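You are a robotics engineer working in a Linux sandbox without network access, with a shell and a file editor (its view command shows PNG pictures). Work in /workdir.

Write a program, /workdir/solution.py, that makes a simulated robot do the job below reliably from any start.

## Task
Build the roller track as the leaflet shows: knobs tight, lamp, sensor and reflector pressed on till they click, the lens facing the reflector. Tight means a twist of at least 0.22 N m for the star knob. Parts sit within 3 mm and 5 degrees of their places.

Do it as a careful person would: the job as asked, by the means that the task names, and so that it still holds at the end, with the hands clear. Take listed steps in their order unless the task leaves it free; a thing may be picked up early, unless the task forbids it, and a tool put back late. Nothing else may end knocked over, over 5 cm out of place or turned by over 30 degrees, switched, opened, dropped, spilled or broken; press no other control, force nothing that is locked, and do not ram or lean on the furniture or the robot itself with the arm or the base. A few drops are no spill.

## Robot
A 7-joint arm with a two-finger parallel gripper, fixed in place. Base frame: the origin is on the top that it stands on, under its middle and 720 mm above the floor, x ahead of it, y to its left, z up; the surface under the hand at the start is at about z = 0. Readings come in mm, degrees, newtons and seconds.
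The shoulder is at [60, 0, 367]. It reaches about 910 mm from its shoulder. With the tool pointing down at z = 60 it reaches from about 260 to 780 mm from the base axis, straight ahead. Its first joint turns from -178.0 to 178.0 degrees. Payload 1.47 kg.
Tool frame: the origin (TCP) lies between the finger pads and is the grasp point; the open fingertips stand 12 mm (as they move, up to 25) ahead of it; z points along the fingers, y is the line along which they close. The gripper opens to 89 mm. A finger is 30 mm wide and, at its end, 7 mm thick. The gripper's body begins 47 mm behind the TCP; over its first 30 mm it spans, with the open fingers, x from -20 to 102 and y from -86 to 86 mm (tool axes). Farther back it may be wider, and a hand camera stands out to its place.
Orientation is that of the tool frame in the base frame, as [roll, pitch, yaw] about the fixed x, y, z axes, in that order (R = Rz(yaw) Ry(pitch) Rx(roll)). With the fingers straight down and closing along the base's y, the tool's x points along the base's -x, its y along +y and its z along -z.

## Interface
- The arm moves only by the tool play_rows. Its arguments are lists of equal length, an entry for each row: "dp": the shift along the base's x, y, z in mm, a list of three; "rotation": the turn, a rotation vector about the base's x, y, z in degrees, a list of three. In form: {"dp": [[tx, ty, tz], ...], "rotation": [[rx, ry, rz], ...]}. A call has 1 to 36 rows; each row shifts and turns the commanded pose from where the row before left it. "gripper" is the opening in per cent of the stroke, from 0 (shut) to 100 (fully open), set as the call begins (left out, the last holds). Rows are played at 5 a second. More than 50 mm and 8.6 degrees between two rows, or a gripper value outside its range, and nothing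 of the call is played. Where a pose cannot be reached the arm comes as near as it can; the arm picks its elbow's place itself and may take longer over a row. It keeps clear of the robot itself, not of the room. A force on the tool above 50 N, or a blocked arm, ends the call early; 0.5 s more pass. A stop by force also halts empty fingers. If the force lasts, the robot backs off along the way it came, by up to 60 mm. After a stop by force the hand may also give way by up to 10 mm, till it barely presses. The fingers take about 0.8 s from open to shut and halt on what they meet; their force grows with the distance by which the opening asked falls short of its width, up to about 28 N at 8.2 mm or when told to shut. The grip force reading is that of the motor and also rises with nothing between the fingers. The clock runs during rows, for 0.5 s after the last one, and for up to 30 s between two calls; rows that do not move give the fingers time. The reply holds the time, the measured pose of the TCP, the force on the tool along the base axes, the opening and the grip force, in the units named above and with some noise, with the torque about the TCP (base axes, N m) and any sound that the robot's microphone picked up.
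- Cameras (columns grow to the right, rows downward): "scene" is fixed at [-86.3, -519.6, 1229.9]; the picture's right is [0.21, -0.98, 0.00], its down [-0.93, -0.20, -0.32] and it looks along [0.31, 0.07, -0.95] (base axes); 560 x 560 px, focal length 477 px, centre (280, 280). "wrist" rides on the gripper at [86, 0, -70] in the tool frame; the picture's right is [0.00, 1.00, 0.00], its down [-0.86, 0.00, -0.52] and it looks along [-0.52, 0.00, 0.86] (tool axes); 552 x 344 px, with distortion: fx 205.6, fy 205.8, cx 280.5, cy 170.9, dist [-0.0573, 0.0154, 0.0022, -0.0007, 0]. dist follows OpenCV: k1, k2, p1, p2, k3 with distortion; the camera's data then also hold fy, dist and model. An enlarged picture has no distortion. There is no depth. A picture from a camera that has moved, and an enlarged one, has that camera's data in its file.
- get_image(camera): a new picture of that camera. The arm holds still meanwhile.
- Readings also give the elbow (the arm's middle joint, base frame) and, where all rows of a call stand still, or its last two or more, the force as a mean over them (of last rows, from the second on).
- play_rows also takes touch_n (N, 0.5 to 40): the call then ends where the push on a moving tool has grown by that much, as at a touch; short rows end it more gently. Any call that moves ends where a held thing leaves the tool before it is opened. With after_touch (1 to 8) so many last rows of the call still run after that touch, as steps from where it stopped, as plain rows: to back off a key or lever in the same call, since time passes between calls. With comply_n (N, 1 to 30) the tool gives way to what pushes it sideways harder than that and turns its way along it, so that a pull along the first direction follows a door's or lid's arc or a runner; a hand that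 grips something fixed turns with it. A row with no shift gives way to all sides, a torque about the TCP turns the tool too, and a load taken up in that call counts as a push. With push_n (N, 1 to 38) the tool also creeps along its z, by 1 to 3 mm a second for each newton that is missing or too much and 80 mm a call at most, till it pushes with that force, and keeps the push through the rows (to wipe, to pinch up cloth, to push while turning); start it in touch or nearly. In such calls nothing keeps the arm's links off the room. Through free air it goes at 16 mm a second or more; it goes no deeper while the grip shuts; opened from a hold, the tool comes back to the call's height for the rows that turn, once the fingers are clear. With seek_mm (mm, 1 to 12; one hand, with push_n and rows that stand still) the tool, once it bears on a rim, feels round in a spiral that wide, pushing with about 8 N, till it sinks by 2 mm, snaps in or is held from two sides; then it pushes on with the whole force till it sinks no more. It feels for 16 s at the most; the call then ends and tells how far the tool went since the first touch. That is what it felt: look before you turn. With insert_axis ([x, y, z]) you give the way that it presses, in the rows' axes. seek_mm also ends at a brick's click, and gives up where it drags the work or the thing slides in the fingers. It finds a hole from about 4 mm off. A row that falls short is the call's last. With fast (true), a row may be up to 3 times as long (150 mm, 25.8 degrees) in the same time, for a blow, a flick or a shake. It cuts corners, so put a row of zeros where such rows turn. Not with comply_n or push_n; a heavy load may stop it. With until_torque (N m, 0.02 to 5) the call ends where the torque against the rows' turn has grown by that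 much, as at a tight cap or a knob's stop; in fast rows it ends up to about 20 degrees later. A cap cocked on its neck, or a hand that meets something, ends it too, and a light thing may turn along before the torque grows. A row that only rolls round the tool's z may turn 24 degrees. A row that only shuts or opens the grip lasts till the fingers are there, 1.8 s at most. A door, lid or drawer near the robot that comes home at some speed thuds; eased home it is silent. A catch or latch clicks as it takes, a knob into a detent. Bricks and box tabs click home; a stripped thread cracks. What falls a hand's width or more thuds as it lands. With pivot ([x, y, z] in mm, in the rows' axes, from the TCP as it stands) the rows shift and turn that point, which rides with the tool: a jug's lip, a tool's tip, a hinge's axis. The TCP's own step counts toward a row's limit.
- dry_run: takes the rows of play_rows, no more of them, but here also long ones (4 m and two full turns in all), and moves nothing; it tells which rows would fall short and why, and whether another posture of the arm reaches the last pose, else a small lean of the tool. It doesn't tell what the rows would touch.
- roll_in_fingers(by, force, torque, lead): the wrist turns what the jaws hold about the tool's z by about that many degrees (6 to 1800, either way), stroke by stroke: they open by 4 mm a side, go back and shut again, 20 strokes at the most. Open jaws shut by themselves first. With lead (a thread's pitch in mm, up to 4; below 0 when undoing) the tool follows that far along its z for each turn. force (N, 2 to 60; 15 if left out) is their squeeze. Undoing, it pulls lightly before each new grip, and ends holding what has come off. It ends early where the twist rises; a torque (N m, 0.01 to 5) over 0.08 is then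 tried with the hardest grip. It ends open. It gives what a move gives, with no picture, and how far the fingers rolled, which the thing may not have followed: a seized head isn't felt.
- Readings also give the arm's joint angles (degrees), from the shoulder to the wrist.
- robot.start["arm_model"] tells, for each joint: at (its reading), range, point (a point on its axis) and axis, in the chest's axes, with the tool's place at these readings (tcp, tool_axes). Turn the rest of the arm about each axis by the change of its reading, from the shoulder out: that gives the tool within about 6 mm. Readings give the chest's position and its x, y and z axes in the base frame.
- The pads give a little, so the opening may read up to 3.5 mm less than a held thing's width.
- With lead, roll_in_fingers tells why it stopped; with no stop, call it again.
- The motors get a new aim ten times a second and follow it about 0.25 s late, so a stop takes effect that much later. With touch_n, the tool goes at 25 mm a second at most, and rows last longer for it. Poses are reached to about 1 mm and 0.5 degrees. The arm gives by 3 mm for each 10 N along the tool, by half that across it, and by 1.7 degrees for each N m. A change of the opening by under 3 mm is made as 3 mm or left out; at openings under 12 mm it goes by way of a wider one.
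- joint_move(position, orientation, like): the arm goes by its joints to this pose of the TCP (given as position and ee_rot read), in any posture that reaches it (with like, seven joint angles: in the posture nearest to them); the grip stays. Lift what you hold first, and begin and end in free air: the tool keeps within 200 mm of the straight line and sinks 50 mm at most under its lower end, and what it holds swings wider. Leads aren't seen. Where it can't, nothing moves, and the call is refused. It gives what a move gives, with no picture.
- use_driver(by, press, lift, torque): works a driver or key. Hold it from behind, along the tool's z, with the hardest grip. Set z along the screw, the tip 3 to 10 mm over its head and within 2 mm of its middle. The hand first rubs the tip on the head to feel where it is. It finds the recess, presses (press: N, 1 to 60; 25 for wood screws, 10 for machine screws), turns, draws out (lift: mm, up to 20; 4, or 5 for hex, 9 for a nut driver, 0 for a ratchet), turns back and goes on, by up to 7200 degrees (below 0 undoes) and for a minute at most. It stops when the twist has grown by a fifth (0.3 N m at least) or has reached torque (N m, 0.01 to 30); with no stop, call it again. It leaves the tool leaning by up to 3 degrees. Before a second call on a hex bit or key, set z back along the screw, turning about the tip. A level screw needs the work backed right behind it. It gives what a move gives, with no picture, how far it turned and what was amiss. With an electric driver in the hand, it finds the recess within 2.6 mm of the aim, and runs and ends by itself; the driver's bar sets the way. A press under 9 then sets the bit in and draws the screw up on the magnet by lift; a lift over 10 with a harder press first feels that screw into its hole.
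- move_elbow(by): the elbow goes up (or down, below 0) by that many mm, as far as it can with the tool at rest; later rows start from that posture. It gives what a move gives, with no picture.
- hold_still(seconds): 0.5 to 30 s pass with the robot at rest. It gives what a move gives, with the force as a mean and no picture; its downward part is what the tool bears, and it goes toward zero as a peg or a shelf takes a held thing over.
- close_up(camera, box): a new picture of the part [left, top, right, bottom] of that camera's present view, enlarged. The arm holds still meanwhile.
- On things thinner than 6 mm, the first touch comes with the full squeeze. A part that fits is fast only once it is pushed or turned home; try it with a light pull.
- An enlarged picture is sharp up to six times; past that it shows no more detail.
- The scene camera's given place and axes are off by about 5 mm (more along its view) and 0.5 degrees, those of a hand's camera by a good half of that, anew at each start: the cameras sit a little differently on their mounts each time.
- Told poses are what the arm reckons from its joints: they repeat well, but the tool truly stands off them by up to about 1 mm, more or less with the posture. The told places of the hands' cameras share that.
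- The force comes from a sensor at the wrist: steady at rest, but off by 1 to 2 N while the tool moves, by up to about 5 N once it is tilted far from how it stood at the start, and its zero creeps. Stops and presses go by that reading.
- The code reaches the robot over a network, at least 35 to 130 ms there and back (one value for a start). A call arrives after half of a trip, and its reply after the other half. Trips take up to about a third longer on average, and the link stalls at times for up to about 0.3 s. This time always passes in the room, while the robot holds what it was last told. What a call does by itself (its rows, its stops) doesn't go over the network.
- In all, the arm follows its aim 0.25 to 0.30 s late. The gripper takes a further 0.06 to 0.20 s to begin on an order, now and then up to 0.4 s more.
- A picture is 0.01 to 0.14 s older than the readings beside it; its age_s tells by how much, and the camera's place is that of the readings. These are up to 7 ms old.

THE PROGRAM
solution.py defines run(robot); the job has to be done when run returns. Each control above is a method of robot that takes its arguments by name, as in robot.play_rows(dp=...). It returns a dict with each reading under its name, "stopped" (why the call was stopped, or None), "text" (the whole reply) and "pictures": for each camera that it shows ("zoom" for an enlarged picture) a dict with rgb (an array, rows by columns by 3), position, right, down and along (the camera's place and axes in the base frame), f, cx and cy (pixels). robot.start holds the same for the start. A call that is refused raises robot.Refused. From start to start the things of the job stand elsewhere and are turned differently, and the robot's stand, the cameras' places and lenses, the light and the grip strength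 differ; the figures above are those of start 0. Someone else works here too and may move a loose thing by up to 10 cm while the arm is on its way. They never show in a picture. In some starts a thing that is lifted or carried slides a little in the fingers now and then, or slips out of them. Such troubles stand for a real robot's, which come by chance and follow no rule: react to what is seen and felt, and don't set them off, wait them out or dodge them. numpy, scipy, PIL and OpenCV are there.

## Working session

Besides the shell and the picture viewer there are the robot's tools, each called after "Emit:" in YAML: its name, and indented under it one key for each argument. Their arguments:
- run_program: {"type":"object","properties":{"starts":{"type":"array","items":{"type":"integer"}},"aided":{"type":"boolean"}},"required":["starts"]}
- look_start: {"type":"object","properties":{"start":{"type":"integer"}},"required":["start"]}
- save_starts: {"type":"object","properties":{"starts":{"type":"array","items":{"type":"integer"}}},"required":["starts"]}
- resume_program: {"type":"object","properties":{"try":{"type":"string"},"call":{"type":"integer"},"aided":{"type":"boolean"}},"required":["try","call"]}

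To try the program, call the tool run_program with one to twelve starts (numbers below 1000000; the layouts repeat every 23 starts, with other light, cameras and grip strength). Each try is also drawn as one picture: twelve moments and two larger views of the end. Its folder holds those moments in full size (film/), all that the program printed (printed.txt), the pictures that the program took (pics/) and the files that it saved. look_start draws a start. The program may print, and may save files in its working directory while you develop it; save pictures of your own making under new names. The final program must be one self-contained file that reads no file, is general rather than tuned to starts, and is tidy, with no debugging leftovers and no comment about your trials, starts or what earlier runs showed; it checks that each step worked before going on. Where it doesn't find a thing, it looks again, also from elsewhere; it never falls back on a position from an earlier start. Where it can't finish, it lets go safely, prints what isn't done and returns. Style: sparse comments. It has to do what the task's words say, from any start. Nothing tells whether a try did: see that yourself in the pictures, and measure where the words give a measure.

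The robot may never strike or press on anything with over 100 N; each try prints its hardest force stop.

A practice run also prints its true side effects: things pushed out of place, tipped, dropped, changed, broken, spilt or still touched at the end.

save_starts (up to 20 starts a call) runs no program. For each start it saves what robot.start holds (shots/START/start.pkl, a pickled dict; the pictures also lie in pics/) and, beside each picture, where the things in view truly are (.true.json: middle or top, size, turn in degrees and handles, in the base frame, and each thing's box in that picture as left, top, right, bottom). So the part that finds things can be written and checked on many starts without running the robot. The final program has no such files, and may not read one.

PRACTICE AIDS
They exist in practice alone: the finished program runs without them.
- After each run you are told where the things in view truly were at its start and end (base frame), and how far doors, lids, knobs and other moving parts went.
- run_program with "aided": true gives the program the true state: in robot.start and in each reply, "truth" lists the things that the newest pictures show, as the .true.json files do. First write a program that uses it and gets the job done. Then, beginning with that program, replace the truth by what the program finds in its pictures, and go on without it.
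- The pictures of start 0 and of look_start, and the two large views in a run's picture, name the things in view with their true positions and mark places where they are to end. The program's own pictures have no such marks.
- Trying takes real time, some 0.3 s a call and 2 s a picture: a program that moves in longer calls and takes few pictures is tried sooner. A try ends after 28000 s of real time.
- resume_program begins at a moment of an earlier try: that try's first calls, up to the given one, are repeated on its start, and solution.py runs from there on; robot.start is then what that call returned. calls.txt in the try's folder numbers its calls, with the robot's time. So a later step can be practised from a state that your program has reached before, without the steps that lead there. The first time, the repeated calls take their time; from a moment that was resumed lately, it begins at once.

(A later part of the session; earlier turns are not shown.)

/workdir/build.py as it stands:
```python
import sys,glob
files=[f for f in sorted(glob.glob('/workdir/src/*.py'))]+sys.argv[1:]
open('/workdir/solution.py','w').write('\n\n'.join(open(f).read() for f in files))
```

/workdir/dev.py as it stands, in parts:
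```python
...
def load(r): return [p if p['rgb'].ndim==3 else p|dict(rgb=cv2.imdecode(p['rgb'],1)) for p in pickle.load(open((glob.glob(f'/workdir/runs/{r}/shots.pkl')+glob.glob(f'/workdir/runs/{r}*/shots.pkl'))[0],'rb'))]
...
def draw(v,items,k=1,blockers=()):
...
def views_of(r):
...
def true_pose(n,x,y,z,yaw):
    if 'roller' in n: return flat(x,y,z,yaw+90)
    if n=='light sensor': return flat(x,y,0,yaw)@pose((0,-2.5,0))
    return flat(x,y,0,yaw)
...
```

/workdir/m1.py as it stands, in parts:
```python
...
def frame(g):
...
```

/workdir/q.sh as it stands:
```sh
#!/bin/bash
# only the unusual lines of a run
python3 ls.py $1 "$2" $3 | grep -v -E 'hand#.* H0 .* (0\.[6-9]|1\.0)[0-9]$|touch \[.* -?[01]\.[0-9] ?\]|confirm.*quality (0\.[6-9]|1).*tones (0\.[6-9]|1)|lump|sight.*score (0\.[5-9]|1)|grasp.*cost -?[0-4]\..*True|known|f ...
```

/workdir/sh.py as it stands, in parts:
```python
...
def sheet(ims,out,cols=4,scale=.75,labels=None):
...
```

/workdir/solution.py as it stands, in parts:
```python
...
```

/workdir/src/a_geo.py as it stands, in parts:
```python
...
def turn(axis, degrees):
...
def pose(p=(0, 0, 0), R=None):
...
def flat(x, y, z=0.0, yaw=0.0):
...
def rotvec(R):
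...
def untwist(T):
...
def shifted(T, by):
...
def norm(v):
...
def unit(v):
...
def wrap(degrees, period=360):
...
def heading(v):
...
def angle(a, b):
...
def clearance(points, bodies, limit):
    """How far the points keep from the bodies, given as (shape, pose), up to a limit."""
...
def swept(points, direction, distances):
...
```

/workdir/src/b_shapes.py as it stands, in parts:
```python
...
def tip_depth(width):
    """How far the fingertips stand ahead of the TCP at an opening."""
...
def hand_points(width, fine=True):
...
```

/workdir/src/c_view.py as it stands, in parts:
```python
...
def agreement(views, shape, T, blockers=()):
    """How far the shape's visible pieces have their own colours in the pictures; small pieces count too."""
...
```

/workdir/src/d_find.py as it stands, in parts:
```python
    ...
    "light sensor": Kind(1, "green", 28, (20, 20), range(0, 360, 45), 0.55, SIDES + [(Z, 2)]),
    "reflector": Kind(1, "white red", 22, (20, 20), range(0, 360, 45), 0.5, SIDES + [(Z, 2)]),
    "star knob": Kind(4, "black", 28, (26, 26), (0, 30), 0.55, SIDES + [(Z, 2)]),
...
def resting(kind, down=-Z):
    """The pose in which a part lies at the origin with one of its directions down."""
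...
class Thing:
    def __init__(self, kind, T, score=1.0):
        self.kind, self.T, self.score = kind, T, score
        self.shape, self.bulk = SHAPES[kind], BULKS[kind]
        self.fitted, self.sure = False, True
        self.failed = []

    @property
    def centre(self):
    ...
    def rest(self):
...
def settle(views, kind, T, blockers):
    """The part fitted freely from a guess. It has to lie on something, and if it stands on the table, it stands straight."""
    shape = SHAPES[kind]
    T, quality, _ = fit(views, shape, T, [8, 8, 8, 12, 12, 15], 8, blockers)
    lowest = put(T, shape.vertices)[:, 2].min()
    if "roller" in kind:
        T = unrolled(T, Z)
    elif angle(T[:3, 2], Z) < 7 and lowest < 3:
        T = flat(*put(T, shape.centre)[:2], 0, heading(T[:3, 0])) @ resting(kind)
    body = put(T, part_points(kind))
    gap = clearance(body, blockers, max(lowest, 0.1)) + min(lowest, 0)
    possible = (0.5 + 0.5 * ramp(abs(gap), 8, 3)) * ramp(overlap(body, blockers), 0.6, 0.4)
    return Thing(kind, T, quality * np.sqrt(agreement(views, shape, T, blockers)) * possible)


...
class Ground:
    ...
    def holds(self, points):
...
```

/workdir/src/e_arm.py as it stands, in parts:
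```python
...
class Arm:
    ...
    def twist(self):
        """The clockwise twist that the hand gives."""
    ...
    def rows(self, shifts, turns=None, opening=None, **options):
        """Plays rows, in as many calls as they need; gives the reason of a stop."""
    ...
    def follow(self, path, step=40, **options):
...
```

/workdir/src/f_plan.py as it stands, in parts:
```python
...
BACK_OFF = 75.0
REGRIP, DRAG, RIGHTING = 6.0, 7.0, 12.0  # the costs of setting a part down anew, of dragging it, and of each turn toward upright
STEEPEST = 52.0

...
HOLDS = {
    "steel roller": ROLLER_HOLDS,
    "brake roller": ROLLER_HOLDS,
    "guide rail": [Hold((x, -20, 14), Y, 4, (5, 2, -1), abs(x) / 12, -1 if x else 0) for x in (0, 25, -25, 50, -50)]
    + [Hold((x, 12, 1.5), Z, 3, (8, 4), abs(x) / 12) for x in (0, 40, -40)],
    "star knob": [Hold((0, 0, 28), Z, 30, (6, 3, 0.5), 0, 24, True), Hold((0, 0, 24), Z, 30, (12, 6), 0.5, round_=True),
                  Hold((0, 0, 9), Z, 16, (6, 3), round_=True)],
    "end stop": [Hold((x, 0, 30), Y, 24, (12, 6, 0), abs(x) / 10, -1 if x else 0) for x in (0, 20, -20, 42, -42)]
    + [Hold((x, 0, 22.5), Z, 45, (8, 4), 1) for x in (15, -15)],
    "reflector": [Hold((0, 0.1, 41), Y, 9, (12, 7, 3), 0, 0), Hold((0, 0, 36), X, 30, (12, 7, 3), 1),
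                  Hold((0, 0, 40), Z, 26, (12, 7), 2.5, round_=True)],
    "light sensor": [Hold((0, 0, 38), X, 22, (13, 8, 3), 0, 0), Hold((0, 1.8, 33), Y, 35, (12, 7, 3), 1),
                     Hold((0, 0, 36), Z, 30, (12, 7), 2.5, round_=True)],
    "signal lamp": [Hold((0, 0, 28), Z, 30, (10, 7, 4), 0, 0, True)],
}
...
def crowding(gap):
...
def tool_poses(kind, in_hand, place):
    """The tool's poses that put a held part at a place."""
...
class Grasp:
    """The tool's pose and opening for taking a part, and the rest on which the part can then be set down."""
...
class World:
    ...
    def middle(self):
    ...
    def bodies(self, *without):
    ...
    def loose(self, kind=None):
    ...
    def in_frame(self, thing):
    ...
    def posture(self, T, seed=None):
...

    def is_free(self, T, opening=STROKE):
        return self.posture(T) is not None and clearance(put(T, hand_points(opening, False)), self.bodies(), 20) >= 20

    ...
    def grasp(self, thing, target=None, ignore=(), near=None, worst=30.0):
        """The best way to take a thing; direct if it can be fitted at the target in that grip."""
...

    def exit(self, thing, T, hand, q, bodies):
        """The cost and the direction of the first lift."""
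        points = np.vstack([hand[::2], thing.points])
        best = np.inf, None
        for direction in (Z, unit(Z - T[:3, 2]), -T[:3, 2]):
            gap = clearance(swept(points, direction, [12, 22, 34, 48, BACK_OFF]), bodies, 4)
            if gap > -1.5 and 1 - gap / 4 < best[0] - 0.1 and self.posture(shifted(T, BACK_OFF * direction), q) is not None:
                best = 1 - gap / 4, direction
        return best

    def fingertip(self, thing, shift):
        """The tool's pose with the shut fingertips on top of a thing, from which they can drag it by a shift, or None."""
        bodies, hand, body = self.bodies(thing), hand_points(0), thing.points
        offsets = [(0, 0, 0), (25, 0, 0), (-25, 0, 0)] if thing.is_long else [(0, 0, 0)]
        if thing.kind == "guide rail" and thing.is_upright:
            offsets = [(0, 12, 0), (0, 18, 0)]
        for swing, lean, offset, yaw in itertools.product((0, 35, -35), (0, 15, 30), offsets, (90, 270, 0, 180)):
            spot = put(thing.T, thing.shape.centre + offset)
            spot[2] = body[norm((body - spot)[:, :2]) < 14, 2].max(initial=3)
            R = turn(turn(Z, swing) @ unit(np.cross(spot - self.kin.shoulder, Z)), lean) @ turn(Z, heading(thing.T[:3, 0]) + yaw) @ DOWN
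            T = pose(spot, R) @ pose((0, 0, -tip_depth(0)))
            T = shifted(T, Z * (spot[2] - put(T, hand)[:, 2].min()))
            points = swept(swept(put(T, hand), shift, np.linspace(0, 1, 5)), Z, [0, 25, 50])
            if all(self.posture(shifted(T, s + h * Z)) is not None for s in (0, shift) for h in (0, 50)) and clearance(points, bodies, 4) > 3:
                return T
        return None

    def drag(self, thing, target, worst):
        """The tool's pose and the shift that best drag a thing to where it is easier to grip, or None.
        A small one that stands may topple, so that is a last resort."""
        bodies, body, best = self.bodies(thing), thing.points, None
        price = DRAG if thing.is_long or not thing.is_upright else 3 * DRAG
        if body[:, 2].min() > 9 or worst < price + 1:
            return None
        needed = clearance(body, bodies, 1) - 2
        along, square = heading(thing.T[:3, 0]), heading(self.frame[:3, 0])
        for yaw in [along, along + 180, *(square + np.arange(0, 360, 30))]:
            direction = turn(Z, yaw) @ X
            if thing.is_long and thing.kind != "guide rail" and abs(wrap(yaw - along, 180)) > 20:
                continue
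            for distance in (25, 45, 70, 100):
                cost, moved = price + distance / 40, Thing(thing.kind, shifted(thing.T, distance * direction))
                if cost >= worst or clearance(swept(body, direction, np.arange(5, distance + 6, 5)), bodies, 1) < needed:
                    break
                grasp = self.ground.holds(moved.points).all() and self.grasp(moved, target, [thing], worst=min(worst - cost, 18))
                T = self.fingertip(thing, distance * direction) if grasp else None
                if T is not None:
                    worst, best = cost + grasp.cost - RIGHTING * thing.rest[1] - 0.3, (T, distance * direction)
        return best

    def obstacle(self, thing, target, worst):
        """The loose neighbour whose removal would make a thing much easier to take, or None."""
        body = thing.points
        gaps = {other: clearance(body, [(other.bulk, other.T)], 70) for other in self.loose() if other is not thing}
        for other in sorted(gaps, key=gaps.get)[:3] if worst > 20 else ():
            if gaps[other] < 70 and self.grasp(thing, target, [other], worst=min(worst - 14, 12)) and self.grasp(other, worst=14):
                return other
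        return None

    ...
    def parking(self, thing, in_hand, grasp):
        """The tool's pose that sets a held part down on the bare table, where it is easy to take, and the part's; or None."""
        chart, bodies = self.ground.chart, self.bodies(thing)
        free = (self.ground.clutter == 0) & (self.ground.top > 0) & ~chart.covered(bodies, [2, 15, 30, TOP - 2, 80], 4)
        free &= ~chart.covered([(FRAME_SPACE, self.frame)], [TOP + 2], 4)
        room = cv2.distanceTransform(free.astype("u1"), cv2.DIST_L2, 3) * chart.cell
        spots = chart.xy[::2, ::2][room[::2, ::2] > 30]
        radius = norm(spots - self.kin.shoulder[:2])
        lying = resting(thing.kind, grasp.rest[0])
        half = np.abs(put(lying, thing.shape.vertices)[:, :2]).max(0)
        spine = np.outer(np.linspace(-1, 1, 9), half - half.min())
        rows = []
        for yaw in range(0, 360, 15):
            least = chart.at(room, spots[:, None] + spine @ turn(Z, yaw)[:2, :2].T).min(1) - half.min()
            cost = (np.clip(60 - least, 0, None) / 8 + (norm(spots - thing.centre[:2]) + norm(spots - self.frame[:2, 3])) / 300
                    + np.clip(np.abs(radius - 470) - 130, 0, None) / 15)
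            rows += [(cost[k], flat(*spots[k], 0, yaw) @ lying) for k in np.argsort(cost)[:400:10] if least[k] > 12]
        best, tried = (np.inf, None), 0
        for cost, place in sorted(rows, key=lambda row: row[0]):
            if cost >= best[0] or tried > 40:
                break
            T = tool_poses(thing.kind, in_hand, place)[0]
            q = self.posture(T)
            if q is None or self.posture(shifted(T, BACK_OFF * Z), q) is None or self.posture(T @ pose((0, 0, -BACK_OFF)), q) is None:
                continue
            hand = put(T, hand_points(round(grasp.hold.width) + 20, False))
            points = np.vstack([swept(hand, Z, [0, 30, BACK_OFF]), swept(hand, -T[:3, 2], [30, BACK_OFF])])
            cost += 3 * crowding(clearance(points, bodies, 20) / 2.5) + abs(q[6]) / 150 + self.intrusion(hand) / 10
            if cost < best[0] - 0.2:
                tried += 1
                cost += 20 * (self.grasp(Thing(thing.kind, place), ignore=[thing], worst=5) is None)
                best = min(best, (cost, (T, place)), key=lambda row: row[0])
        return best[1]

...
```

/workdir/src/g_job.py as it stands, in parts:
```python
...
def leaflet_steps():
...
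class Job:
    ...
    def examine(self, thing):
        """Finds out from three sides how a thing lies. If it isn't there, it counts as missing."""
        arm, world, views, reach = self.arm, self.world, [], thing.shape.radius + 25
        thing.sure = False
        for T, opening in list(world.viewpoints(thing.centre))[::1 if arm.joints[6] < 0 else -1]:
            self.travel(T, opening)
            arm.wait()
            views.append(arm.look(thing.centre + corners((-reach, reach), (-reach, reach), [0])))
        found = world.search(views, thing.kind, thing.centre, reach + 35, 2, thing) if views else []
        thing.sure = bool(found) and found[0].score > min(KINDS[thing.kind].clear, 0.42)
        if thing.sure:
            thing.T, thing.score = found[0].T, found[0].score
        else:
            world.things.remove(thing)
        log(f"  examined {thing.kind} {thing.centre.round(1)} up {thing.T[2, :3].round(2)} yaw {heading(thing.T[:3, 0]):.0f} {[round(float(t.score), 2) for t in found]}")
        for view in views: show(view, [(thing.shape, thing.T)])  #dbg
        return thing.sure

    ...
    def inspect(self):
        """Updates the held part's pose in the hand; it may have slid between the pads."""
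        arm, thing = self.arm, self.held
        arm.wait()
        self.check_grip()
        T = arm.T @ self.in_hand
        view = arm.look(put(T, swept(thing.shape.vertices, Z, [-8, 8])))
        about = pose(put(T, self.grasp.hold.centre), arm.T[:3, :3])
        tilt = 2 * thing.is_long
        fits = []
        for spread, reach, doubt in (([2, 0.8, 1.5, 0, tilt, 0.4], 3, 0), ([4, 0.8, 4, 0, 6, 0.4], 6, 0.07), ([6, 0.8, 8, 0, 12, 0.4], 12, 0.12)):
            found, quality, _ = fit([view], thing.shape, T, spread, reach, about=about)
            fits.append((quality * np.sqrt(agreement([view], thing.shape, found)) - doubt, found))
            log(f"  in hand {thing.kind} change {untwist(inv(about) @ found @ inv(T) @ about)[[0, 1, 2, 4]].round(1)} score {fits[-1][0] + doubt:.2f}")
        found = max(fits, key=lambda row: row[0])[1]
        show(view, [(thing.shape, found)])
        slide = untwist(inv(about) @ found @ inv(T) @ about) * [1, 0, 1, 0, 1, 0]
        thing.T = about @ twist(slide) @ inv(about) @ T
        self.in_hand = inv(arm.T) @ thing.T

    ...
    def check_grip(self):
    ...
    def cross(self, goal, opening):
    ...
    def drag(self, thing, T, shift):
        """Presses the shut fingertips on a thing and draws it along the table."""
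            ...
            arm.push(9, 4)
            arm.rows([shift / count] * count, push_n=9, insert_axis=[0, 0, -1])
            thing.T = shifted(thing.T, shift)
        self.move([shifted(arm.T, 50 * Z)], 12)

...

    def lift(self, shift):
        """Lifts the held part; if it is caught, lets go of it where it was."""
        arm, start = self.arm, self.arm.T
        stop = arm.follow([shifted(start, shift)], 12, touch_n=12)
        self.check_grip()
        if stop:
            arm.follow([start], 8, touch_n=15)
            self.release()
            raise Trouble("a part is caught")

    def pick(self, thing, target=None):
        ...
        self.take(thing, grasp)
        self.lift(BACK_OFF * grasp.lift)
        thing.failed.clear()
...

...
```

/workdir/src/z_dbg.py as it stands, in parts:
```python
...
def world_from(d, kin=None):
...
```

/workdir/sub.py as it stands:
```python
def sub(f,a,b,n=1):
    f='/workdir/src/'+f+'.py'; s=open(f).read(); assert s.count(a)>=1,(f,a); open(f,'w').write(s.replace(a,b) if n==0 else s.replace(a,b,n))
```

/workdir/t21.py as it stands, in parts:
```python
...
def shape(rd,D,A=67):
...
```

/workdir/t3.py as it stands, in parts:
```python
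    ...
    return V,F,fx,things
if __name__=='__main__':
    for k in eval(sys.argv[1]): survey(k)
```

```bash
cd /workdir && cat > tmp/e1.py <<'E'
from sub import sub
# exit
s=open('src/f_plan.py').read()
a=s.index('    def exit(self'); b=s.index('    def fingertip')
s=s[:a]+'''    def exit(self, thing, T, hand, q, bodies):
        """The cost and the two shifts of the lift: where something is close over or beside the part, it first moves aside."""
        points, best = np.vstack([hand[::2], thing.points]), (np.inf, None)
        needed = clearance(points, bodies, 2) - 1
        for aside in [9 * Z] + [9 * Z + turn(Z, yaw) @ X * distance for distance in (9, 18, 32) for yaw in range(0, 360, 45)]:
            cost = norm(aside[:2]) / 16
            if cost < best[0] - 0.3 and clearance(swept(points, aside, (0.25, 0.5, 0.75, 1)), bodies, 2) >= needed:
                cost += crowding(clearance(swept(points + aside, Z, np.arange(3, 58, 3)), bodies, 7) + 1)
                top = aside + (BACK_OFF - 9) * Z
                if cost < best[0] and self.posture(shifted(T, top), q) is not None:
                    best = cost, (aside, top)
        return best

'''+s[b:]
open('src/f_plan.py','w').write(s)
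sub('f_plan','REGRIP, DRAG, RIGHTING = 6.0, 7.0, 12.0','REGRIP, DRAG, RIGHTING = 6.0, 7.0, 25.0')
sub('f_plan','STEEPEST = 52.0','STEEPEST = 58.0')
sub('f_plan','''        price = DRAG if thing.is_long or not thing.is_upright else 3 * DRAG
''','''        price = DRAG * (1 + thing.drags + (thing.kind == "brake roller") + 2 * (not thing.is_long))
''')
sub('f_plan','''        A small one that stands may topple, so that is a last resort."""''','''        Rubber clings and small things topple or roll, so for them that is a last resort."""''')
sub('f_plan','''            if thing.is_long and thing.kind != "guide rail" and abs(wrap(yaw - along, 180)) > 20:''','''            if thing.is_long and thing.kind != "guide rail" and abs(wrap(yaw - along, 180)) > 3:''')
sub('d_find','''        self.failed = []
''','''        self.failed, self.drags = [], 0
''')
sub('d_find','''range(0, 360, 45), 0.5, SIDES + [(Z, 2)]),''','''range(0, 360, 45), 0.5, [(X, 1), (-X, 1), (unit((0, 4, 1)), 1), (unit((0, -4, 1)), 1), (Z, 2)]),''')
sub('d_find','''    lowest = put(T, shape.vertices)[:, 2].min()
''','''    lowest = put(T, shape.vertices)[:, 2].min()
    if kind == "end stop" and T[2, 2] < -0.5:
        T = T @ pose(2 * shape.centre, turn(X, 180))
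''')
sub('g_job','''        thing.sure = False
        if arm.follow([shifted(T, 15 * Z)''','''        thing.sure, thing.drags = False, thing.drags + 1
        if arm.follow([shifted(T, 15 * Z)''')
sub('g_job','''            arm.rows([shift / count] * count, push_n=9, insert_axis=[0, 0, -1])
            thing.T = shifted(thing.T, shift)''','''            arm.rows([shift / count] * count, push_n=9, insert_axis=[0, 0, -1], touch_n=16)
            thing.T = shifted(thing.T, (arm.T - T)[:3, 3] * [1, 1, 0])''')
sub('g_job','''    def lift(self, shift):
        """Lifts the held part; if it is caught, lets go of it where it was."""
        arm, start = self.arm, self.arm.T
        stop = arm.follow([shifted(start, shift)], 12, touch_n=12)
        self.check_grip()
        if stop:
            arm.follow([start], 8, touch_n=15)
''','''    def lift(self, *shifts):
        """Lifts the held part; if it is caught, lets go of it where it was."""
        arm = self.arm
        path = [shifted(arm.T, shift) for shift in (0, *shifts)]
        stop = arm.follow(path[1:], 12, touch_n=12)
        self.check_grip()
        if stop or norm(np.array(arm.state["torque"])) > 0.55:
            arm.follow([T for T in path[::-1] if T[2, 3] < arm.T[2, 3] + 2] or path[:1], 8, touch_n=15)
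''')
sub('g_job','self.lift(BACK_OFF * grasp.lift)','self.lift(*grasp.lift)')
sub('g_job','''        fits = []
        for spread, reach, doubt in (([2, 0.8, 1.5, 0, tilt, 0.4], 3, 0), ([4, 0.8, 4, 0, 6, 0.4], 6, 0.07), ([6, 0.8, 8, 0, 12, 0.4], 12, 0.12)):
            found, quality, _ = fit([view], thing.shape, T, spread, reach, about=about)
            fits.append((quality * np.sqrt(agreement([view], thing.shape, found)) - doubt, found))
            log(f"  in hand {thing.kind} change {untwist(inv(about) @ found @ inv(T) @ about)[[0, 1, 2, 4]].round(1)} score {fits[-1][0] + doubt:.2f}")
        found = max(fits, key=lambda row: row[0])[1]
''','''
        def tried(guess, spread, reach, doubt):
            found, quality, _ = fit([view], thing.shape, guess, spread, reach, about=about)
            return quality * np.sqrt(agreement([view], thing.shape, found)) - doubt, found

        fits = [tried(T, [2, 0.8, 1.5, 0, 2 * thing.is_long, 0.4], 3, 0), tried(T, [4, 0.8, 4, 0, 6, 0.4], 6, 0.07),
                tried(T, [6, 0.8, 8, 0, 12, 0.4], 12, 0.12)]
        if max(score for score, _ in fits) < 0.42:
            fits += [tried(about @ twist([x, 0, z, 0, pitch, 0]) @ inv(about) @ T, [5, 0.8, 5, 0, 7, 0.4], 7, 0.2)
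                     for x, z, pitch in itertools.product((0, 12, -12), (0, 9), range(-45, 46, 15))]
        found = max(fits, key=lambda row: row[0])[1]
        log(f"  hand#{len(SHOTS) - 1} H{int(np.argmax([f[0] for f in fits]))} {' '.join(map(str, untwist(inv(about) @ found @ inv(T) @ about)[[0, 1, 2, 4]].round(1)))} {max(f[0] for f in fits):.2f}")
''')
sub('g_job','''        tilt = 2 * thing.is_long
''','')
E
python3 tmp/e1.py; cat > t29.py <<'E'
from dev import *
import time
def test(run,k):
    ps=load(run); p=ps[k]; v=views_of(run)[k]; kind,ih=p['held']
    job=Job.__new__(Job); job.held=Thing(kind,p['tool']@ih); job.in_hand=ih
    class A:
        T=p['tool']; width=30
        def wait(s): pass
        def look(s,pts): return v
    job.arm=A(); job.grasp=Grasp(None,HOLDS[kind][int(H)],0,ih,0,0,0,0); t=time.time(); job.inspect(); print(time.time()-t)
    return draw(v,[(SHAPES[kind],job.held.T)])
def log(*a): print(*a)
def show(*a): pass
H=0; a=test('020_start9',45); H=2; b=test('020_start3',119); c=test('020_start3',120)
sheet([a,b,c],'tmp/a.png',3,0.7)
E
OMP_NUM_THREADS=1 python3 t29.py; for r in runs/018_start[5-8] runs/020_start*; do grep -B1 -A0 "hold_" $r/log.txt | grep "touch_n': 12" | grep -oE "T\[[^]]*\]" ; done | tr -d 'T[]' | awk '{n=sqrt($1*$1+$2*$2+$3*$3); print int(n*10)/10}' | sort -n | uniq -c
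```

```text
0.66680908203125
0.43076014518737793
0.4220900535583496
    162 0
     44 0.1
      5 0.2
      1 0.7
```

View /workdir/tmp/a.png

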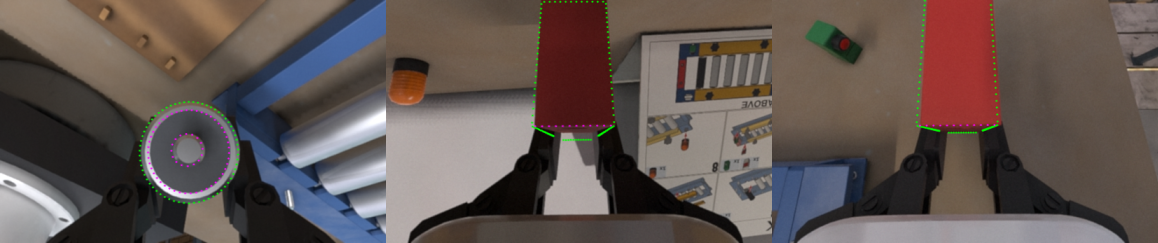

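```bash
cd /workdir && tail -3 log.txt; rm -f log.txt fit*.jpg; python3 - <<'E'
from sub import sub
sub('g_job','norm(np.array(arm.state["torque"])) > 0.55','norm(np.array(arm.state["torque"])) > 0.5')
E
sed -i 's/H0 .\* (0\\.\[6-9\]|1\\.0)\[0-9\]\$/H0 .* (0\\.[6-9]|1\\.0)[0-9]$/' q.sh
cat > t30.py <<'E'
# offline: can a part be brought from any rest to a direct grasp?
import dev
from dev import *
import time,sys
dev.log=lambda *a:None
TRUE={'reflector':[X,-X,unit((0,4,1)),unit((0,-4,1))],'light sensor':[X,-X,unit((0,1,-.27)),unit((0,-1,-.2)),Z],
 'star knob':[unit((.82,.48,-.31)),Y,Z],'signal lamp':[X],'end stop':[X,-X,Y,-Y],'guide rail':[-Y,unit((0,.39,.92))]}
STEP={'guide rail':7,'star knob':10,'end stop':12,'reflector':13,'light sensor':14,'signal lamp':15}
def come_to_rest(kind,T,rng):
    down=-T[2,:3]
    if kind=='signal lamp' and down[2]>-.7: d=unit(down*[1,1,0])
    elif kind=='star knob' and abs(down[2])<.7:
        a=30+60*round((heading(down)-30+rng.normal(0,2))/60); d=unit(turn(Z,a)@X-Z*.31*(rng.random()<.5))
    else:
        c=[-Z]+TRUE[kind]; d=max(c,key=lambda v:v@down+(.3 if kind=='guide rail' and v[2]==-1 else 0))
    w=T[:3,:3]@d; ax=np.cross(w,-Z); R=(turn(unit(ax),angle(w,-Z)) if norm(ax)>1e-4 else np.eye(3))@T[:3,:3]; R=turn(Z,rng.normal(0,4))@R
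    c=put(T,SHAPES[kind].centre)+rng.normal(0,3,3); U=pose(c-R@SHAPES[kind].centre,R)
    return shifted(U,-Z*put(U,SHAPES[kind].vertices)[:,2].min())
def trial(run,kind,down,rng,verbose=False):
    w=world_from(pickle.load(open(f'runs/{run}/state{STEP[kind]:02d}.pkl','rb'))); th=w.loose(kind)[0]; target=w.frame@leaflet_steps()[STEP[kind]].place
    while True:
        xy=w.middle[:2]+rng.uniform(-300,300,2); th.T=flat(*xy,0,rng.uniform(0,360))@resting(kind,down)
        if w.ground.holds(th.points).all() and clearance(th.points,w.bodies(th),3)>1 and not w.in_frame(th) and 250<norm(xy-w.kin.shoulder[:2])<680: break
    p0=th.centre; s=''
    for n in range(9):
        g=w.grasp(th,target); cost=g.cost-RIGHTING*th.rest[1] if g else 40
        if d:=w.drag(th,target,cost): th.T=shifted(th.T,d[1]); th.drags+=1; s+='D'; continue
        if o:=w.obstacle(th,target,cost): w.things.remove(o); s+='O'; continue
        if g is None: s+='X'; break
        if g.direct: s+='.'; break
        plan=w.parking(th,g.in_hand,g)
        if plan is None: s+='P'; break
        s+=str(int(np.ceil(g.rest[1]-.02))); th.T=come_to_rest(kind,plan[1],rng)
        if verbose: print(g.cost,g.hold.centre,g.T[:3,2],plan[0][:3,2],th.rest)
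    return s,p0
if __name__=='__main__':
  rng=np.random.default_rng(int(sys.argv[3]) if len(sys.argv)>3 else 0)
  for kind in sys.argv[1].split(','):
    kind=[k for k in TRUE if kind in k][0]
    for down in TRUE[kind]:
        t=time.time(); out=[trial(['020_start1','018_start5','018_start6','020_start10','018_start7','020_start4'][k%6],kind,down,rng) for k in range(int(sys.argv[2]))]
        print(kind,down,' '.join(s+('' if s[-1]=='.' else str(p[:2].round())) for s,p in out),round(time.time()-t),flush=True)
E
export OMP_NUM_THREADS=1; (timeout 560 python3 t30.py reflector,lamp,stop 6 > tmp/o1.txt 2>&1 &) ; timeout 560 python3 t30.py sensor,knob,rail 6; cat tmp/o1.txt
```

```text
  hand#-1 H36 -2.1 0.3 -2.7 33.1 0.74
  hand#-1 H27 10.5 0.8 11.9 -2.9 0.48
  hand#-1 H27 13.7 1.1 15.3 -0.0 0.80
light sensor [1. 0. 0.] D0. 10. 10. 0. 10. 0. 16
light sensor [-1. -0. -0.] 0. 0. 10. 0. D0. 0. 18
light sensor [ 0.    0.97 -0.26] 0. 0. 0. 0. 0. 10. 10
light sensor [ 0.   -0.98 -0.2 ] 0. 0. 0. 0. 0. 0. 11
light sensor [0. 0. 1.] 10. 10. 10. 210. 10. 10. 28
star knob [ 0.82  0.48 -0.31] 0. 0. 0. 0. 0. 0. 21
star knob [0. 1. 0.] 0. 0. 10. 10. 0. 10. 31
star knob [0. 0. 1.] 10. 10. 110. 10. 10. 10. 84
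reflector [1. 0. 0.] 0. 10. 10. 0. 10. 0. 11
reflector [-1. -0. -0.] 0. 0. 0. 0. 0. 0. 10
reflector [0.   0.97 0.24] 10. 10. 10. 10. 10. 11110. 60
reflector [ 0.   -0.97  0.24] 10. 0. 0. 111111111[459. 100.] 0. 10. 113
signal lamp [1. 0. 0.] 10. 0. 10. 10. 0. 0. 17
end stop [1. 0. 0.] 10. 0. 0. 0. 0. 0. 10
end stop [-1. -0. -0.] 0. 0. 0. 0. 0. 0. 8
end stop [0. 1. 0.] 10. 10. D10. 10. 10. 10. 14
end stop [-0. -1. -0.] 10. 10. 10. 10. 10. 210. 13
```

```bash
cd /workdir && cat > t31.py <<'E'
from t30 import *
w=world_from(pickle.load(open('runs/020_start10/state13.pkl','rb'))); kind='reflector'; th=w.loose(kind)[0]
w.things=[th]
for r in (380,470,560):
  row=[]
  for yaw in range(0,360,30):
    th.T=flat(*(w.kin.shoulder[:2]+r*turn(Z,20)[:2,0]),0,yaw)@resting(kind,unit((0,4,1))); w.fixtures=w.fixtures[:1]; w.frame=flat(2000,0)
    g=w.grasp(th,worst=5); row.append(f"{heading(th.T[:3,2])-20:.0f}:"+(f"{g.cost:.0f}/{HOLDS[kind].index(g.hold)}/{angle(g.T[:3,2],-Z):.0f}{'c' if g.T[2,0]<0 else ''}" if g else '-'))
  print(r,' '.join(row))
E
OMP_NUM_THREADS=1 python3 t31.py
```

```text
380 70:20/1/56 100:21/1/56 130:- 160:- -170:- -140:- -110:23/1/57 -80:20/1/56 -50:22/1/56 -20:- 10:- 40:23/1/57
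470 70:20/1/56 100:20/1/56 130:22/1/56 160:22/1/57 -170:20/1/56 -140:23/1/57 -110:20/1/56 -80:20/1/56 -50:20/1/56 -20:- 10:- 40:-
560 70:21/1/56 100:20/1/56 130:20/1/56 160:22/1/57 -170:19/1/56 -140:21/1/56 -110:20/1/56 -80:19/1/56 -50:- -20:- 10:- 40:-
```

```bash
cd /workdir && cat > t31.py <<'E'
from t30 import *
rng=np.random.default_rng(0)
w=world_from(pickle.load(open('runs/020_start10/state13.pkl','rb'))); kind='reflector'; th=w.loose(kind)[0]
th.T=flat(459,100,0,30)@resting(kind,unit((0,-4,1)))
for n in range(4):
    g=w.grasp(th); print('grasp',round(g.cost,1),g.hold.centre,g.T[:3,2],g.rest)
    if g.rest[1]==0: break
    t=time.time(); T,place=w.parking(th,g.in_hand,g); l=w.grasp(Thing(kind,place),ignore=[th],worst=5); c=put(place,th.shape.centre)
    print(' park',c,'head',round(wrap(heading(place[:3,2])-heading(c-w.kin.shoulder))),'r',norm((c-w.kin.shoulder)[:2]),l and (l.cost,l.rest),round(time.time()-t))
    th.T=come_to_rest(kind,place,rng)
E
OMP_NUM_THREADS=1 python3 t31.py
```

```text
grasp 34.6 [ 0.  0. 36.] [-0.02  0.03 -1.  ] (array([ 0.  , -0.97,  0.24]), 1)
 park [ 279.37 -259.89   10.67] head 170 r 340.0266322608261 None 12
grasp 34.4 [ 0.  0. 36.] [ 0.02 -0.03 -1.  ] (array([ 0.  , -0.97,  0.24]), 1)
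 park [ 279.37 -259.89   10.67] head 170 r 340.0266322608261 None 10
grasp 34.4 [ 0.  0. 36.] [ 0.02 -0.03 -1.  ] (array([ 0.  , -0.97,  0.24]), 1)
 park [ 279.37 -259.89   10.67] head 170 r 340.0266322608261 None 11
grasp 34.4 [ 0.  0. 36.] [ 0.02 -0.03 -1.  ] (array([ 0.  , -0.97,  0.24]), 1)
 park [ 279.37 -259.89   10.67] head 170 r 340.0266322608261 None 13
```

```bash
cd /workdir && cat > tmp/e2.py <<'E'
from sub import sub
s=open('src/f_plan.py').read()
a=s.index('        radius = norm(spots - self.kin.shoulder[:2])'); b=s.index('            T = tool_poses(thing.kind, in_hand, place)[0]\n            q = self.posture(T)')
s=s[:a]+'''        outward, is_lying = spots - self.kin.shoulder[:2], grasp.rest[1] > 0
        handy = ((norm(spots - thing.centre[:2]) + norm(spots - self.frame[:2, 3])) / 300
                 + np.clip(np.abs(norm(outward) - 470 - 30 * is_lying) - 130 + 90 * is_lying, 0, None) / 15)
        rest = resting(thing.kind, grasp.rest[0])
        half = np.abs(put(rest, thing.shape.vertices)[:, :2]).max(0)
        spine = np.outer(np.linspace(-1, 1, 9), half - half.min())
        rows = []
        for yaw in range(0, 360, 15):
            least = chart.at(room, spots[:, None] + spine @ turn(Z, yaw)[:2, :2].T).min(1) - half.min()
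            cost = handy + np.clip(60 - least, 0, None) / 8 + 4 * np.clip(unit(outward) @ turn(Z, yaw)[:2] @ rest[:3, 2], 0, 1)
            rows += [(cost[k], flat(*spots[k], 0, yaw) @ rest) for k in np.argsort(cost)[:900:10] if least[k] > 12]
        best, awkward = (np.inf, None), []
        for cost, place in sorted(rows, key=lambda row: row[0]):
            if cost >= best[0] or len(awkward) > 40:
                break
            if any(norm((place - other)[:3, 3]) < 50 and angle(place[:3, 1], other[:3, 1]) < 25 for other in awkward):
                continue
'''+s[b:]
s=s.replace('''                tried += 1
                cost += 20 * (self.grasp(Thing(thing.kind, place), ignore=[thing], worst=5) is None)
''','''                if self.grasp(Thing(thing.kind, place), ignore=[thing], worst=5 - 5 * is_lying) is None:
                    awkward.append(place)
                    cost += 20
''').replace("angle(place[:3, 1], other[:3, 1]) < 25","norm(rotvec(place @ inv(other))) < 25")
open('src/f_plan.py','w').write(s)
sub('f_plan','Y, 24, (12, 6, 0), abs(x) / 10','Y, 24, (16, 10, 4, 0), abs(x) / 10')
sub('f_plan','X, 22, (13, 8, 3), 0, 0)','X, 22, (18, 13, 8, 3), 0, 0)')
sub('f_plan','Y, 9, (12, 7, 3), 0, 0)','Y, 9, (15, 11, 7, 3), 0, 0)')
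E
python3 tmp/e2.py; export OMP_NUM_THREADS=1; python3 t31.py; (timeout 500 python3 t30.py reflector,lamp 10 1 > tmp/o1.txt 2>&1 &) ; timeout 500 python3 t30.py sensor,stop,knob 6 1; cat tmp/o1.txt
```

```text
grasp 34.6 [ 0.  0. 36.] [-0.02  0.03 -1.  ] (array([ 0.  , -0.97,  0.24]), 1)
 park [349.37 360.11  10.67] head 174 r 462.16472807309253 (np.float64(19.091975534238063), (array([-0., -0., -1.]), 0)) 2
grasp 19.1 [ 0.  0. 36.] [ 0.58  0.59 -0.56] (array([-0., -0., -1.]), 0)
light sensor [1. 0. 0.] 10. 0. 0. 0. 10. 10. 19
light sensor [-1. -0. -0.] 0. 10. 0. 0. X[ 400. -316.] 0. 38
light sensor [ 0.    0.97 -0.26] 0. 0. 0. 0. 0. 0. 16
light sensor [ 0.   -0.98 -0.2 ] 10. 0. 0. 0. 10. 0. 17
light sensor [0. 0. 1.] 10. 10. 10. 10. 10. 210. 39
end stop [1. 0. 0.] 0. 0. 0. 0. 0. 0. 11
end stop [-1. -0. -0.] 0. 10. 10. 0. 0. 0. 13
end stop [0. 1. 0.] 10. 10. 10. 10. 10. 10. 25
end stop [-0. -1. -0.] 10. 10. 10. 10. 10. 10. 15
star knob [ 0.82  0.48 -0.31] 0. 0. 0. 0. 0. 0. 29
star knob [0. 1. 0.] 10. 0. 0. 10. 0. 0. 36
star knob [0. 0. 1.] 10. 10. 10. 10. 10. 10. 56
reflector [1. 0. 0.] X[ 552. -444.] 0. 0. 0. 10. 0. 0. 0. 10. 10. 43
reflector [-1. -0. -0.] 0. 0. 10. 10. 0. 0. 0. 0. 0. 0. 25
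reflector [0.   0.97 0.24] 10. 10. 10. 0. 10. 10. 10. 10. 0. 10. 46
reflector [ 0.   -0.97  0.24] 10. 0. 10. 10. 10. 10. 10. 10. 0. 10. 49
signal lamp [1. 0. 0.] 0. 0. 10. 10. 10. 0. 10. 10. 0. 10. 30
```

```bash
cd /workdir && cat > t32.py <<'E'
from t30 import *
def case(run,kind,xy,down):
    w=world_from(pickle.load(open(f'runs/{run}/state{STEP[kind]:02d}.pkl','rb'))); th=w.loose(kind)[0]; target=w.frame@leaflet_steps()[STEP[kind]].place
    print(run,kind,'in frame axes',put(inv(w.frame),[*xy,0]).round(),'leaflet',put(inv(w.fixtures[1][1]),[*xy,0]).round())
    for yaw in range(0,360,45):
        th.T=flat(*xy,0,yaw)@resting(kind,down); c=clearance(th.points,w.bodies(th),30)
        if c<0: continue
        t=time.time(); g=w.grasp(th,target); d=None if g else w.drag(th,target,40)
        print('  ',yaw,round(c),g and round(g.cost),d and d[1].round(),[w.fingertip(th,45*turn(Z,a)@X) is not None for a in (0,90,180,270)] if not g else '',round(time.time()-t))
case('018_start7','light sensor',(400,-316),-X)
case('020_start1','reflector',(552,-444),X)
E
OMP_NUM_THREADS=1 python3 t32.py
```

```text
018_start7 light sensor in frame axes [ 27. 116.   0.] leaflet [ 116. -103.    0.]
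   90 0 None None [False, False, False, False] 35
   135 0 None None [False, False, False, False] 28
   180 0 37 None  1
   270 1 None None [False, False, False, False] 29
020_start1 reflector in frame axes [153. 269.   0.] leaflet [233.  61.   0.]
   0 6 None None [False, False, False, False] 37
   180 6 27 None  1
```

```bash
cd /workdir && cat > tmp/e3.py <<'E'
from sub import sub
s=open('src/f_plan.py').read()
a=s.index('    def fingertip'); b=s.index('    def obstacle')
s=s[:a]+'''    def fingertips(self, thing):
        """The tool's poses with the shut fingertips on top of a thing, the most upright first."""
        bodies, hand, body, poses = self.bodies(thing), hand_points(0), thing.points, []
        offsets = np.outer((0, 25, -25, 50, -50), X) if thing.is_long else np.outer((0, 17, -17), Z)
        if thing.kind == "guide rail" and thing.is_upright:
            offsets = [(0, 12, 0), (0, 18, 0), (50, 14, 0), (-50, 14, 0)]
        leans = [(0, 0), *itertools.product((15, 30, 42), range(0, 360, 45))]
        for (lean, swing), offset, yaw in itertools.product(leans, offsets, (90, 270, 0, 180)):
            spot = put(thing.T, thing.shape.centre + offset)
            spot[2] = body[norm((body - spot)[:, :2]) < 14, 2].max(initial=3)
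            R = turn(turn(Z, swing) @ X, lean) @ turn(Z, heading(thing.T[:3, 0]) + yaw) @ DOWN
            T = pose(spot, R) @ pose((0, 0, -tip_depth(0)))
            T = shifted(T, Z * (spot[2] - put(T, hand)[:, 2].min()))
            if clearance(swept(put(T, hand), Z, range(0, 51, 10)), bodies, 4) > 3 and self.reaches(T, shifted(T, 50 * Z)):
                poses.append(T)
                if len(poses) > 15:
                    break
        return poses

    def drag(self, thing, target, worst):
        """The tool's pose and the shift that best drag a thing to where it is easier to grip, or None.
        Rubber clings and small things topple or roll, so for them that is a last resort."""
        bodies, body, best = self.bodies(thing), thing.points, None
        price = DRAG * (1 + (thing.kind == "brake roller") + 2 * (not thing.is_long)) + 4 * thing.drags
        if body[:, 2].min() > 9 or worst < price + 1:
            return None
        needed, starts = clearance(body, bodies, 1) - 2, self.fingertips(thing)
        along, square = heading(thing.T[:3, 0]), heading(self.frame[:3, 0])
        for yaw in [along, along + 180, *(square + np.arange(0, 360, 30))]:
            if thing.is_long and thing.kind != "guide rail" and abs(wrap(yaw - along, 180)) > 3:
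                continue
            for shift in np.outer((25, 45, 70, 100), turn(Z, yaw) @ X):
                cost, moved = price + norm(shift) / 40, Thing(thing.kind, shifted(thing.T, shift))
                if cost >= worst or clearance(swept(body, shift, np.linspace(0.1, 1, 16)), bodies, 1) < needed:
                    break
                T = next((T for T in starts if self.reaches(shifted(T, shift), shifted(T, shift + 50 * Z))
                          and clearance(swept(put(T, hand_points(0)), shift, np.linspace(0, 1, 8)), bodies, 4) > 3), None)
                if T is None or not self.ground.holds(moved.points).all():
                    break
                if grasp := self.grasp(moved, target, [thing], worst=min(worst - cost, 18)):
                    worst, best = cost + max(grasp.cost - RIGHTING * thing.rest[1], 0) - 0.3, (T, shift)
        return best

'''+s[b:]
s=s.replace('''    def is_free(self, T''','''    def reaches(self, *poses):
        return all(self.posture(T) is not None for T in poses)

    def is_free(self, T''')
s=s.replace("return self.posture(T) is not None and clearance(put(T, hand_points(opening","return self.reaches(T) and clearance(put(T, hand_points(opening")
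open('src/f_plan.py','w').write(s)
E
python3 tmp/e3.py; sed -i 's/\[w.fingertip(th,45\*turn(Z,a)@X) is not None for a in (0,90,180,270)\]/len(w.fingertips(th))/' t32.py; OMP_NUM_THREADS=1 python3 t32.py
```

```text
018_start7 light sensor in frame axes [ 27. 116.   0.] leaflet [ 116. -103.    0.]
   90 0 None [22. 13.  0.] 16 12
   135 0 None [ 18. -18.   0.] 16 2
   180 0 37 None  1
   270 1 None [ 22. -12.   0.] 16 12
020_start1 reflector in frame axes [153. 269.   0.] leaflet [233.  61.   0.]
   0 6 None [ -0. -45.   0.] 16 15
   180 6 27 None  0
```

```bash
cd /workdir && cat > tmp/inj.py <<'E'
INJECT = {'guide rail': 2, 'star knob': 2, 'end stop': 1, 'reflector': 1, 'light sensor': 1, 'signal lamp': 1}
SHORT = True
E
python3 build.py tmp/inj.py && python3 -c "import ast;ast.parse(open('solution.py').read())"
```

```text
(no output)
```

Emit:
run_program:
  starts: [25,28,30,32]
  aided: true

```text
start 25: the program ran to its end; ended at 351 s after 201 calls; force stops 0; side effects: none; picture: runs/022_start25/film.png
truly, at the start (base frame, mm): steel roller middle [272.0, -78.0, 15.0], turned -87.0 degrees; steel roller middle [245.0, 33.0, 21.0], turned -90.0 degrees; steel roller middle [102.0, -248.0, 15.0], turned 179.0 degrees; steel roller middle [472.0, 168.0, 15.0], turned 70.0 degrees; steel roller middle [401.0, 33.0, 21.0], turned -90.0 degrees; brake roller middle [401.0, -29.0, 21.0], turned -90.0 degrees; guide rail middle [429.0, -247.0, 11.0], turned -101.0 degrees; guide rail middle [430.0, -579.0, 11.0], turned 93.0 degrees; end stop middle [278.0, -276.0, 23.0], turned 174.0 degrees; star knob middle [267.0, -786.0, 18.0], turned -71.0 degrees; star knob middle [268.0, -391.0, 18.0], turned 137.0 degrees; star knob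 middle [320.0, -554.0, 18.0], turned -137.0 degrees; star knob middle [76.0, -571.0, 18.0], turned -134.0 degrees; light sensor middle [566.0, -528.0, 25.0], turned 0.0 degrees; reflector middle [163.0, -557.0, 27.0], turned 2.0 degrees; signal lamp middle [205.0, -640.0, 26.0], turned 17.0 degrees
truly, at the end (base frame, mm): steel roller middle [272.0, -78.0, 15.0], turned -87.0 degrees; steel roller middle [245.0, 33.0, 21.0], turned -90.0 degrees; steel roller middle [102.0, -248.0, 15.0], turned 179.0 degrees; steel roller middle [472.0, 168.0, 15.0], turned 70.0 degrees; steel roller middle [401.0, 33.0, 21.0], turned -90.0 degrees; brake roller middle [401.0, -29.0, 21.0], turned -90.0 degrees; guide rail middle [429.0, -247.0, 11.0], turned -101.0 degrees; guide rail middle [430.0, -579.0, 11.0], turned 93.0 degrees; end stop middle [271.0, -334.0, 12.0], turned -110.0 degrees; star knob middle [267.0, -786.0, 18.0], turned -71.0 degrees; star knob middle [260.0, -434.0, 13.0], turned -141.0 degrees; star knob middle [320.0, -554.0, 18.0], turned -137.0 degrees; star knob middle [76.0, -571.0, 18.0], turned -134.0 degrees; reflector middle [163.0, -557.0, 27.0], turned 2.0 degrees; signal lamp middle [205.0, -640.0, 26.0], turned 17.0 degrees; leaflet middle [596.0, -212.0, 133.0], turned -89.0 degrees
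FAILED Trouble('there is no clear way') 0

start 28: the program ran to its end; ended at 996 s after 493 calls; force stops 0; side effects: none; picture: runs/022_start28/film.png
truly, at the start (base frame, mm): steel roller middle [245.0, 95.0, 21.0], turned -90.0 degrees; steel roller middle [245.0, 33.0, 21.0], turned -90.0 degrees; steel roller middle [89.0, -263.0, 15.0], turned 131.0 degrees; steel roller middle [401.0, 95.0, 21.0], turned -90.0 degrees; steel roller middle [401.0, 33.0, 21.0], turned -90.0 degrees; brake roller middle [401.0, -29.0, 21.0], turned -90.0 degrees; guide rail middle [420.0, -223.0, 11.0], turned -84.0 degrees; guide rail middle [500.0, -607.0, 11.0], turned -97.0 degrees; end stop middle [68.0, -621.0, 23.0], turned -170.0 degrees; star knob middle [424.0, -479.0, 18.0], turned -6.0 degrees; star knob middle [240.0, -549.0, 18.0], turned -53.0 degrees; star knob middle [134.0, -541.0, 18.0], turned 170.0 degrees; star knob middle [355.0, -725.0, 18.0], turned 155.0 degrees; light sensor middle [63.0, -358.0, 25.0], turned 84.0 degrees; reflector middle [127.0, -597.0, 27.0], turned -47.0 degrees; signal lamp middle [153.0, -482.0, 26.0], turned -64.0 degrees
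truly, at the end (base frame, mm): steel roller middle [284.0, -368.0, 44.0], turned 90.0 degrees; steel roller middle [283.0, -263.0, 44.0], turned -90.0 degrees; steel roller middle [282.0, -159.0, 44.0], turned -90.0 degrees; steel roller middle [284.0, -212.0, 44.0], turned -89.0 degrees; steel roller middle [282.0, -317.0, 44.0], turned -90.0 degrees; brake roller middle [283.0, -421.0, 44.0], turned -90.0 degrees; guide rail middle [204.0, -291.0, 63.0], turned 90.0 degrees; guide rail middle [362.0, -290.0, 63.0], turned -90.0 degrees; end stop middle [68.0, -621.0, 23.0], turned -170.0 degrees; star knob middle [424.0, -479.0, 18.0], turned -6.0 degrees; star knob middle [269.0, -452.0, 15.0], turned -3.0 degrees; star knob middle [134.0, -541.0, 18.0], turned 170.0 degrees; star knob middle [355.0, -725.0, 18.0], turned 155.0 degrees; light sensor middle [63.0, -358.0, 25.0], turned 84.0 degrees; reflector middle [127.0, -597.0, 27.0], turned -47.0 degrees; signal lamp middle [153.0, -482.0, 26.0], turned -64.0 degrees
FAILED Trouble('there is no way to grip the star knob') 8

start 30: the program ran to its end; ended at 1098 s after 496 calls; force stops 0; side effects: none; picture: runs/022_start30/film.png
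truly, at the start (base frame, mm): steel roller middle [245.0, 95.0, 21.0], turned -90.0 degrees; steel roller middle [245.0, 33.0, 21.0], turned -90.0 degrees; steel roller middle [245.0, -29.0, 21.0], turned -90.0 degrees; steel roller middle [401.0, 95.0, 21.0], turned -90.0 degrees; steel roller middle [401.0, 33.0, 21.0], turned -90.0 degrees; brake roller middle [401.0, -29.0, 21.0], turned -90.0 degrees; guide rail middle [440.0, -229.0, 11.0], turned -84.0 degrees; guide rail middle [449.0, -622.0, 11.0], turned -88.0 degrees; end stop middle [283.0, -388.0, 23.0], turned 52.0 degrees; star knob middle [90.0, -289.0, 18.0], turned 7.0 degrees; star knob middle [139.0, -720.0, 18.0], turned 147.0 degrees; star knob middle [215.0, -607.0, 18.0], turned 34.0 degrees; star knob middle [130.0, -445.0, 18.0], turned 37.0 degrees; light sensor middle [121.0, -774.0, 25.0], turned 66.0 degrees; reflector middle [135.0, -579.0, 27.0], turned -62.0 degrees; signal lamp middle [594.0, -513.0, 26.0], turned 135.0 degrees
truly, at the end (base frame, mm): steel roller middle [283.0, -367.0, 44.0], turned -90.0 degrees; steel roller middle [283.0, -263.0, 44.0], turned -90.0 degrees; steel roller middle [283.0, -211.0, 44.0], turned -90.0 degrees; steel roller middle [284.0, -159.0, 44.0], turned -90.0 degrees; steel roller middle [284.0, -317.0, 44.0], turned -90.0 degrees; brake roller middle [284.0, -419.0, 44.0], turned -90.0 degrees; guide rail middle [456.0, -268.0, 3.0], turned -87.0 degrees; guide rail middle [363.0, -291.0, 63.0], turned -90.0 degrees; end stop middle [44.0, -410.0, 23.0], turned -15.0 degrees; star knob middle [90.0, -289.0, 18.0], turned 7.0 degrees; star knob middle [139.0, -720.0, 18.0], turned 147.0 degrees; star knob middle [215.0, -607.0,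 18.0], turned 34.0 degrees; star knob middle [130.0, -445.0, 18.0], turned 37.0 degrees; light sensor middle [121.0, -774.0, 25.0], turned 66.0 degrees; reflector middle [135.0, -579.0, 27.0], turned -62.0 degrees; signal lamp middle [594.0, -513.0, 26.0], turned 135.0 degrees
FAILED Trouble('there is no way to grip the guide rail') 7

start 32: the program ran to its end; ended at 266 s after 147 calls; force stops 0; side effects: none; picture: runs/022_start32/film.png
truly, at the start (base frame, mm): steel roller middle [245.0, 95.0, 21.0], turned -90.0 degrees; steel roller middle [133.0, -216.0, 15.0], turned 20.0 degrees; steel roller middle [230.0, -63.0, 21.0], turned -50.0 degrees; steel roller middle [431.0, 171.0, 15.0], turned 72.0 degrees; steel roller middle [401.0, 33.0, 21.0], turned -90.0 degrees; brake roller middle [418.0, -76.0, 15.0], turned -90.0 degrees; guide rail middle [447.0, -271.0, 11.0], turned -94.0 degrees; guide rail middle [534.0, -645.0, 11.0], turned 139.0 degrees; end stop middle [271.0, -656.0, 23.0], turned -155.0 degrees; star knob middle [294.0, -760.0, 18.0], turned 113.0 degrees; star knob middle [105.0, -452.0, 18.0], turned 145.0 degrees; star knob middle [274.0, -414.0, 18.0], turned -32.0 degrees; star knob middle [63.0, -697.0, 18.0], turned 129.0 degrees; light sensor middle [177.0, -610.0, 25.0], turned -29.0 degrees; reflector middle [164.0, -560.0, 27.0], turned 173.0 degrees; signal lamp middle [359.0, -749.0, 26.0], turned 132.0 degrees
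truly, at the end (base frame, mm): steel roller middle [245.0, 95.0, 21.0], turned -90.0 degrees; steel roller middle [442.0, -263.0, 34.0], turned 31.0 degrees; steel roller middle [230.0, -63.0, 21.0], turned -50.0 degrees; steel roller middle [431.0, 171.0, 15.0], turned 72.0 degrees; steel roller middle [401.0, 33.0, 21.0], turned -90.0 degrees; brake roller middle [418.0, -76.0, 15.0], turned -90.0 degrees; guide rail middle [447.0, -271.0, 11.0], turned -94.0 degrees; guide rail middle [534.0, -645.0, 11.0], turned 139.0 degrees; end stop middle [271.0, -656.0, 23.0], turned -155.0 degrees; star knob middle [294.0, -760.0, 18.0], turned 113.0 degrees; star knob middle [105.0, -452.0, 18.0], turned 145.0 degrees; star knob middle [17.0, -572.0, 15.0], turned 54.0 degrees; star knob middle [63.0, -697.0, 18.0], turned 129.0 degrees; light sensor middle [177.0, -610.0, 25.0], turned -29.0 degrees; reflector middle [164.0, -560.0, 27.0], turned 173.0 degrees; signal lamp middle [359.0, -749.0, 26.0], turned 132.0 degrees
FAILED Refused('it found no way there; nothing moved') 0
```

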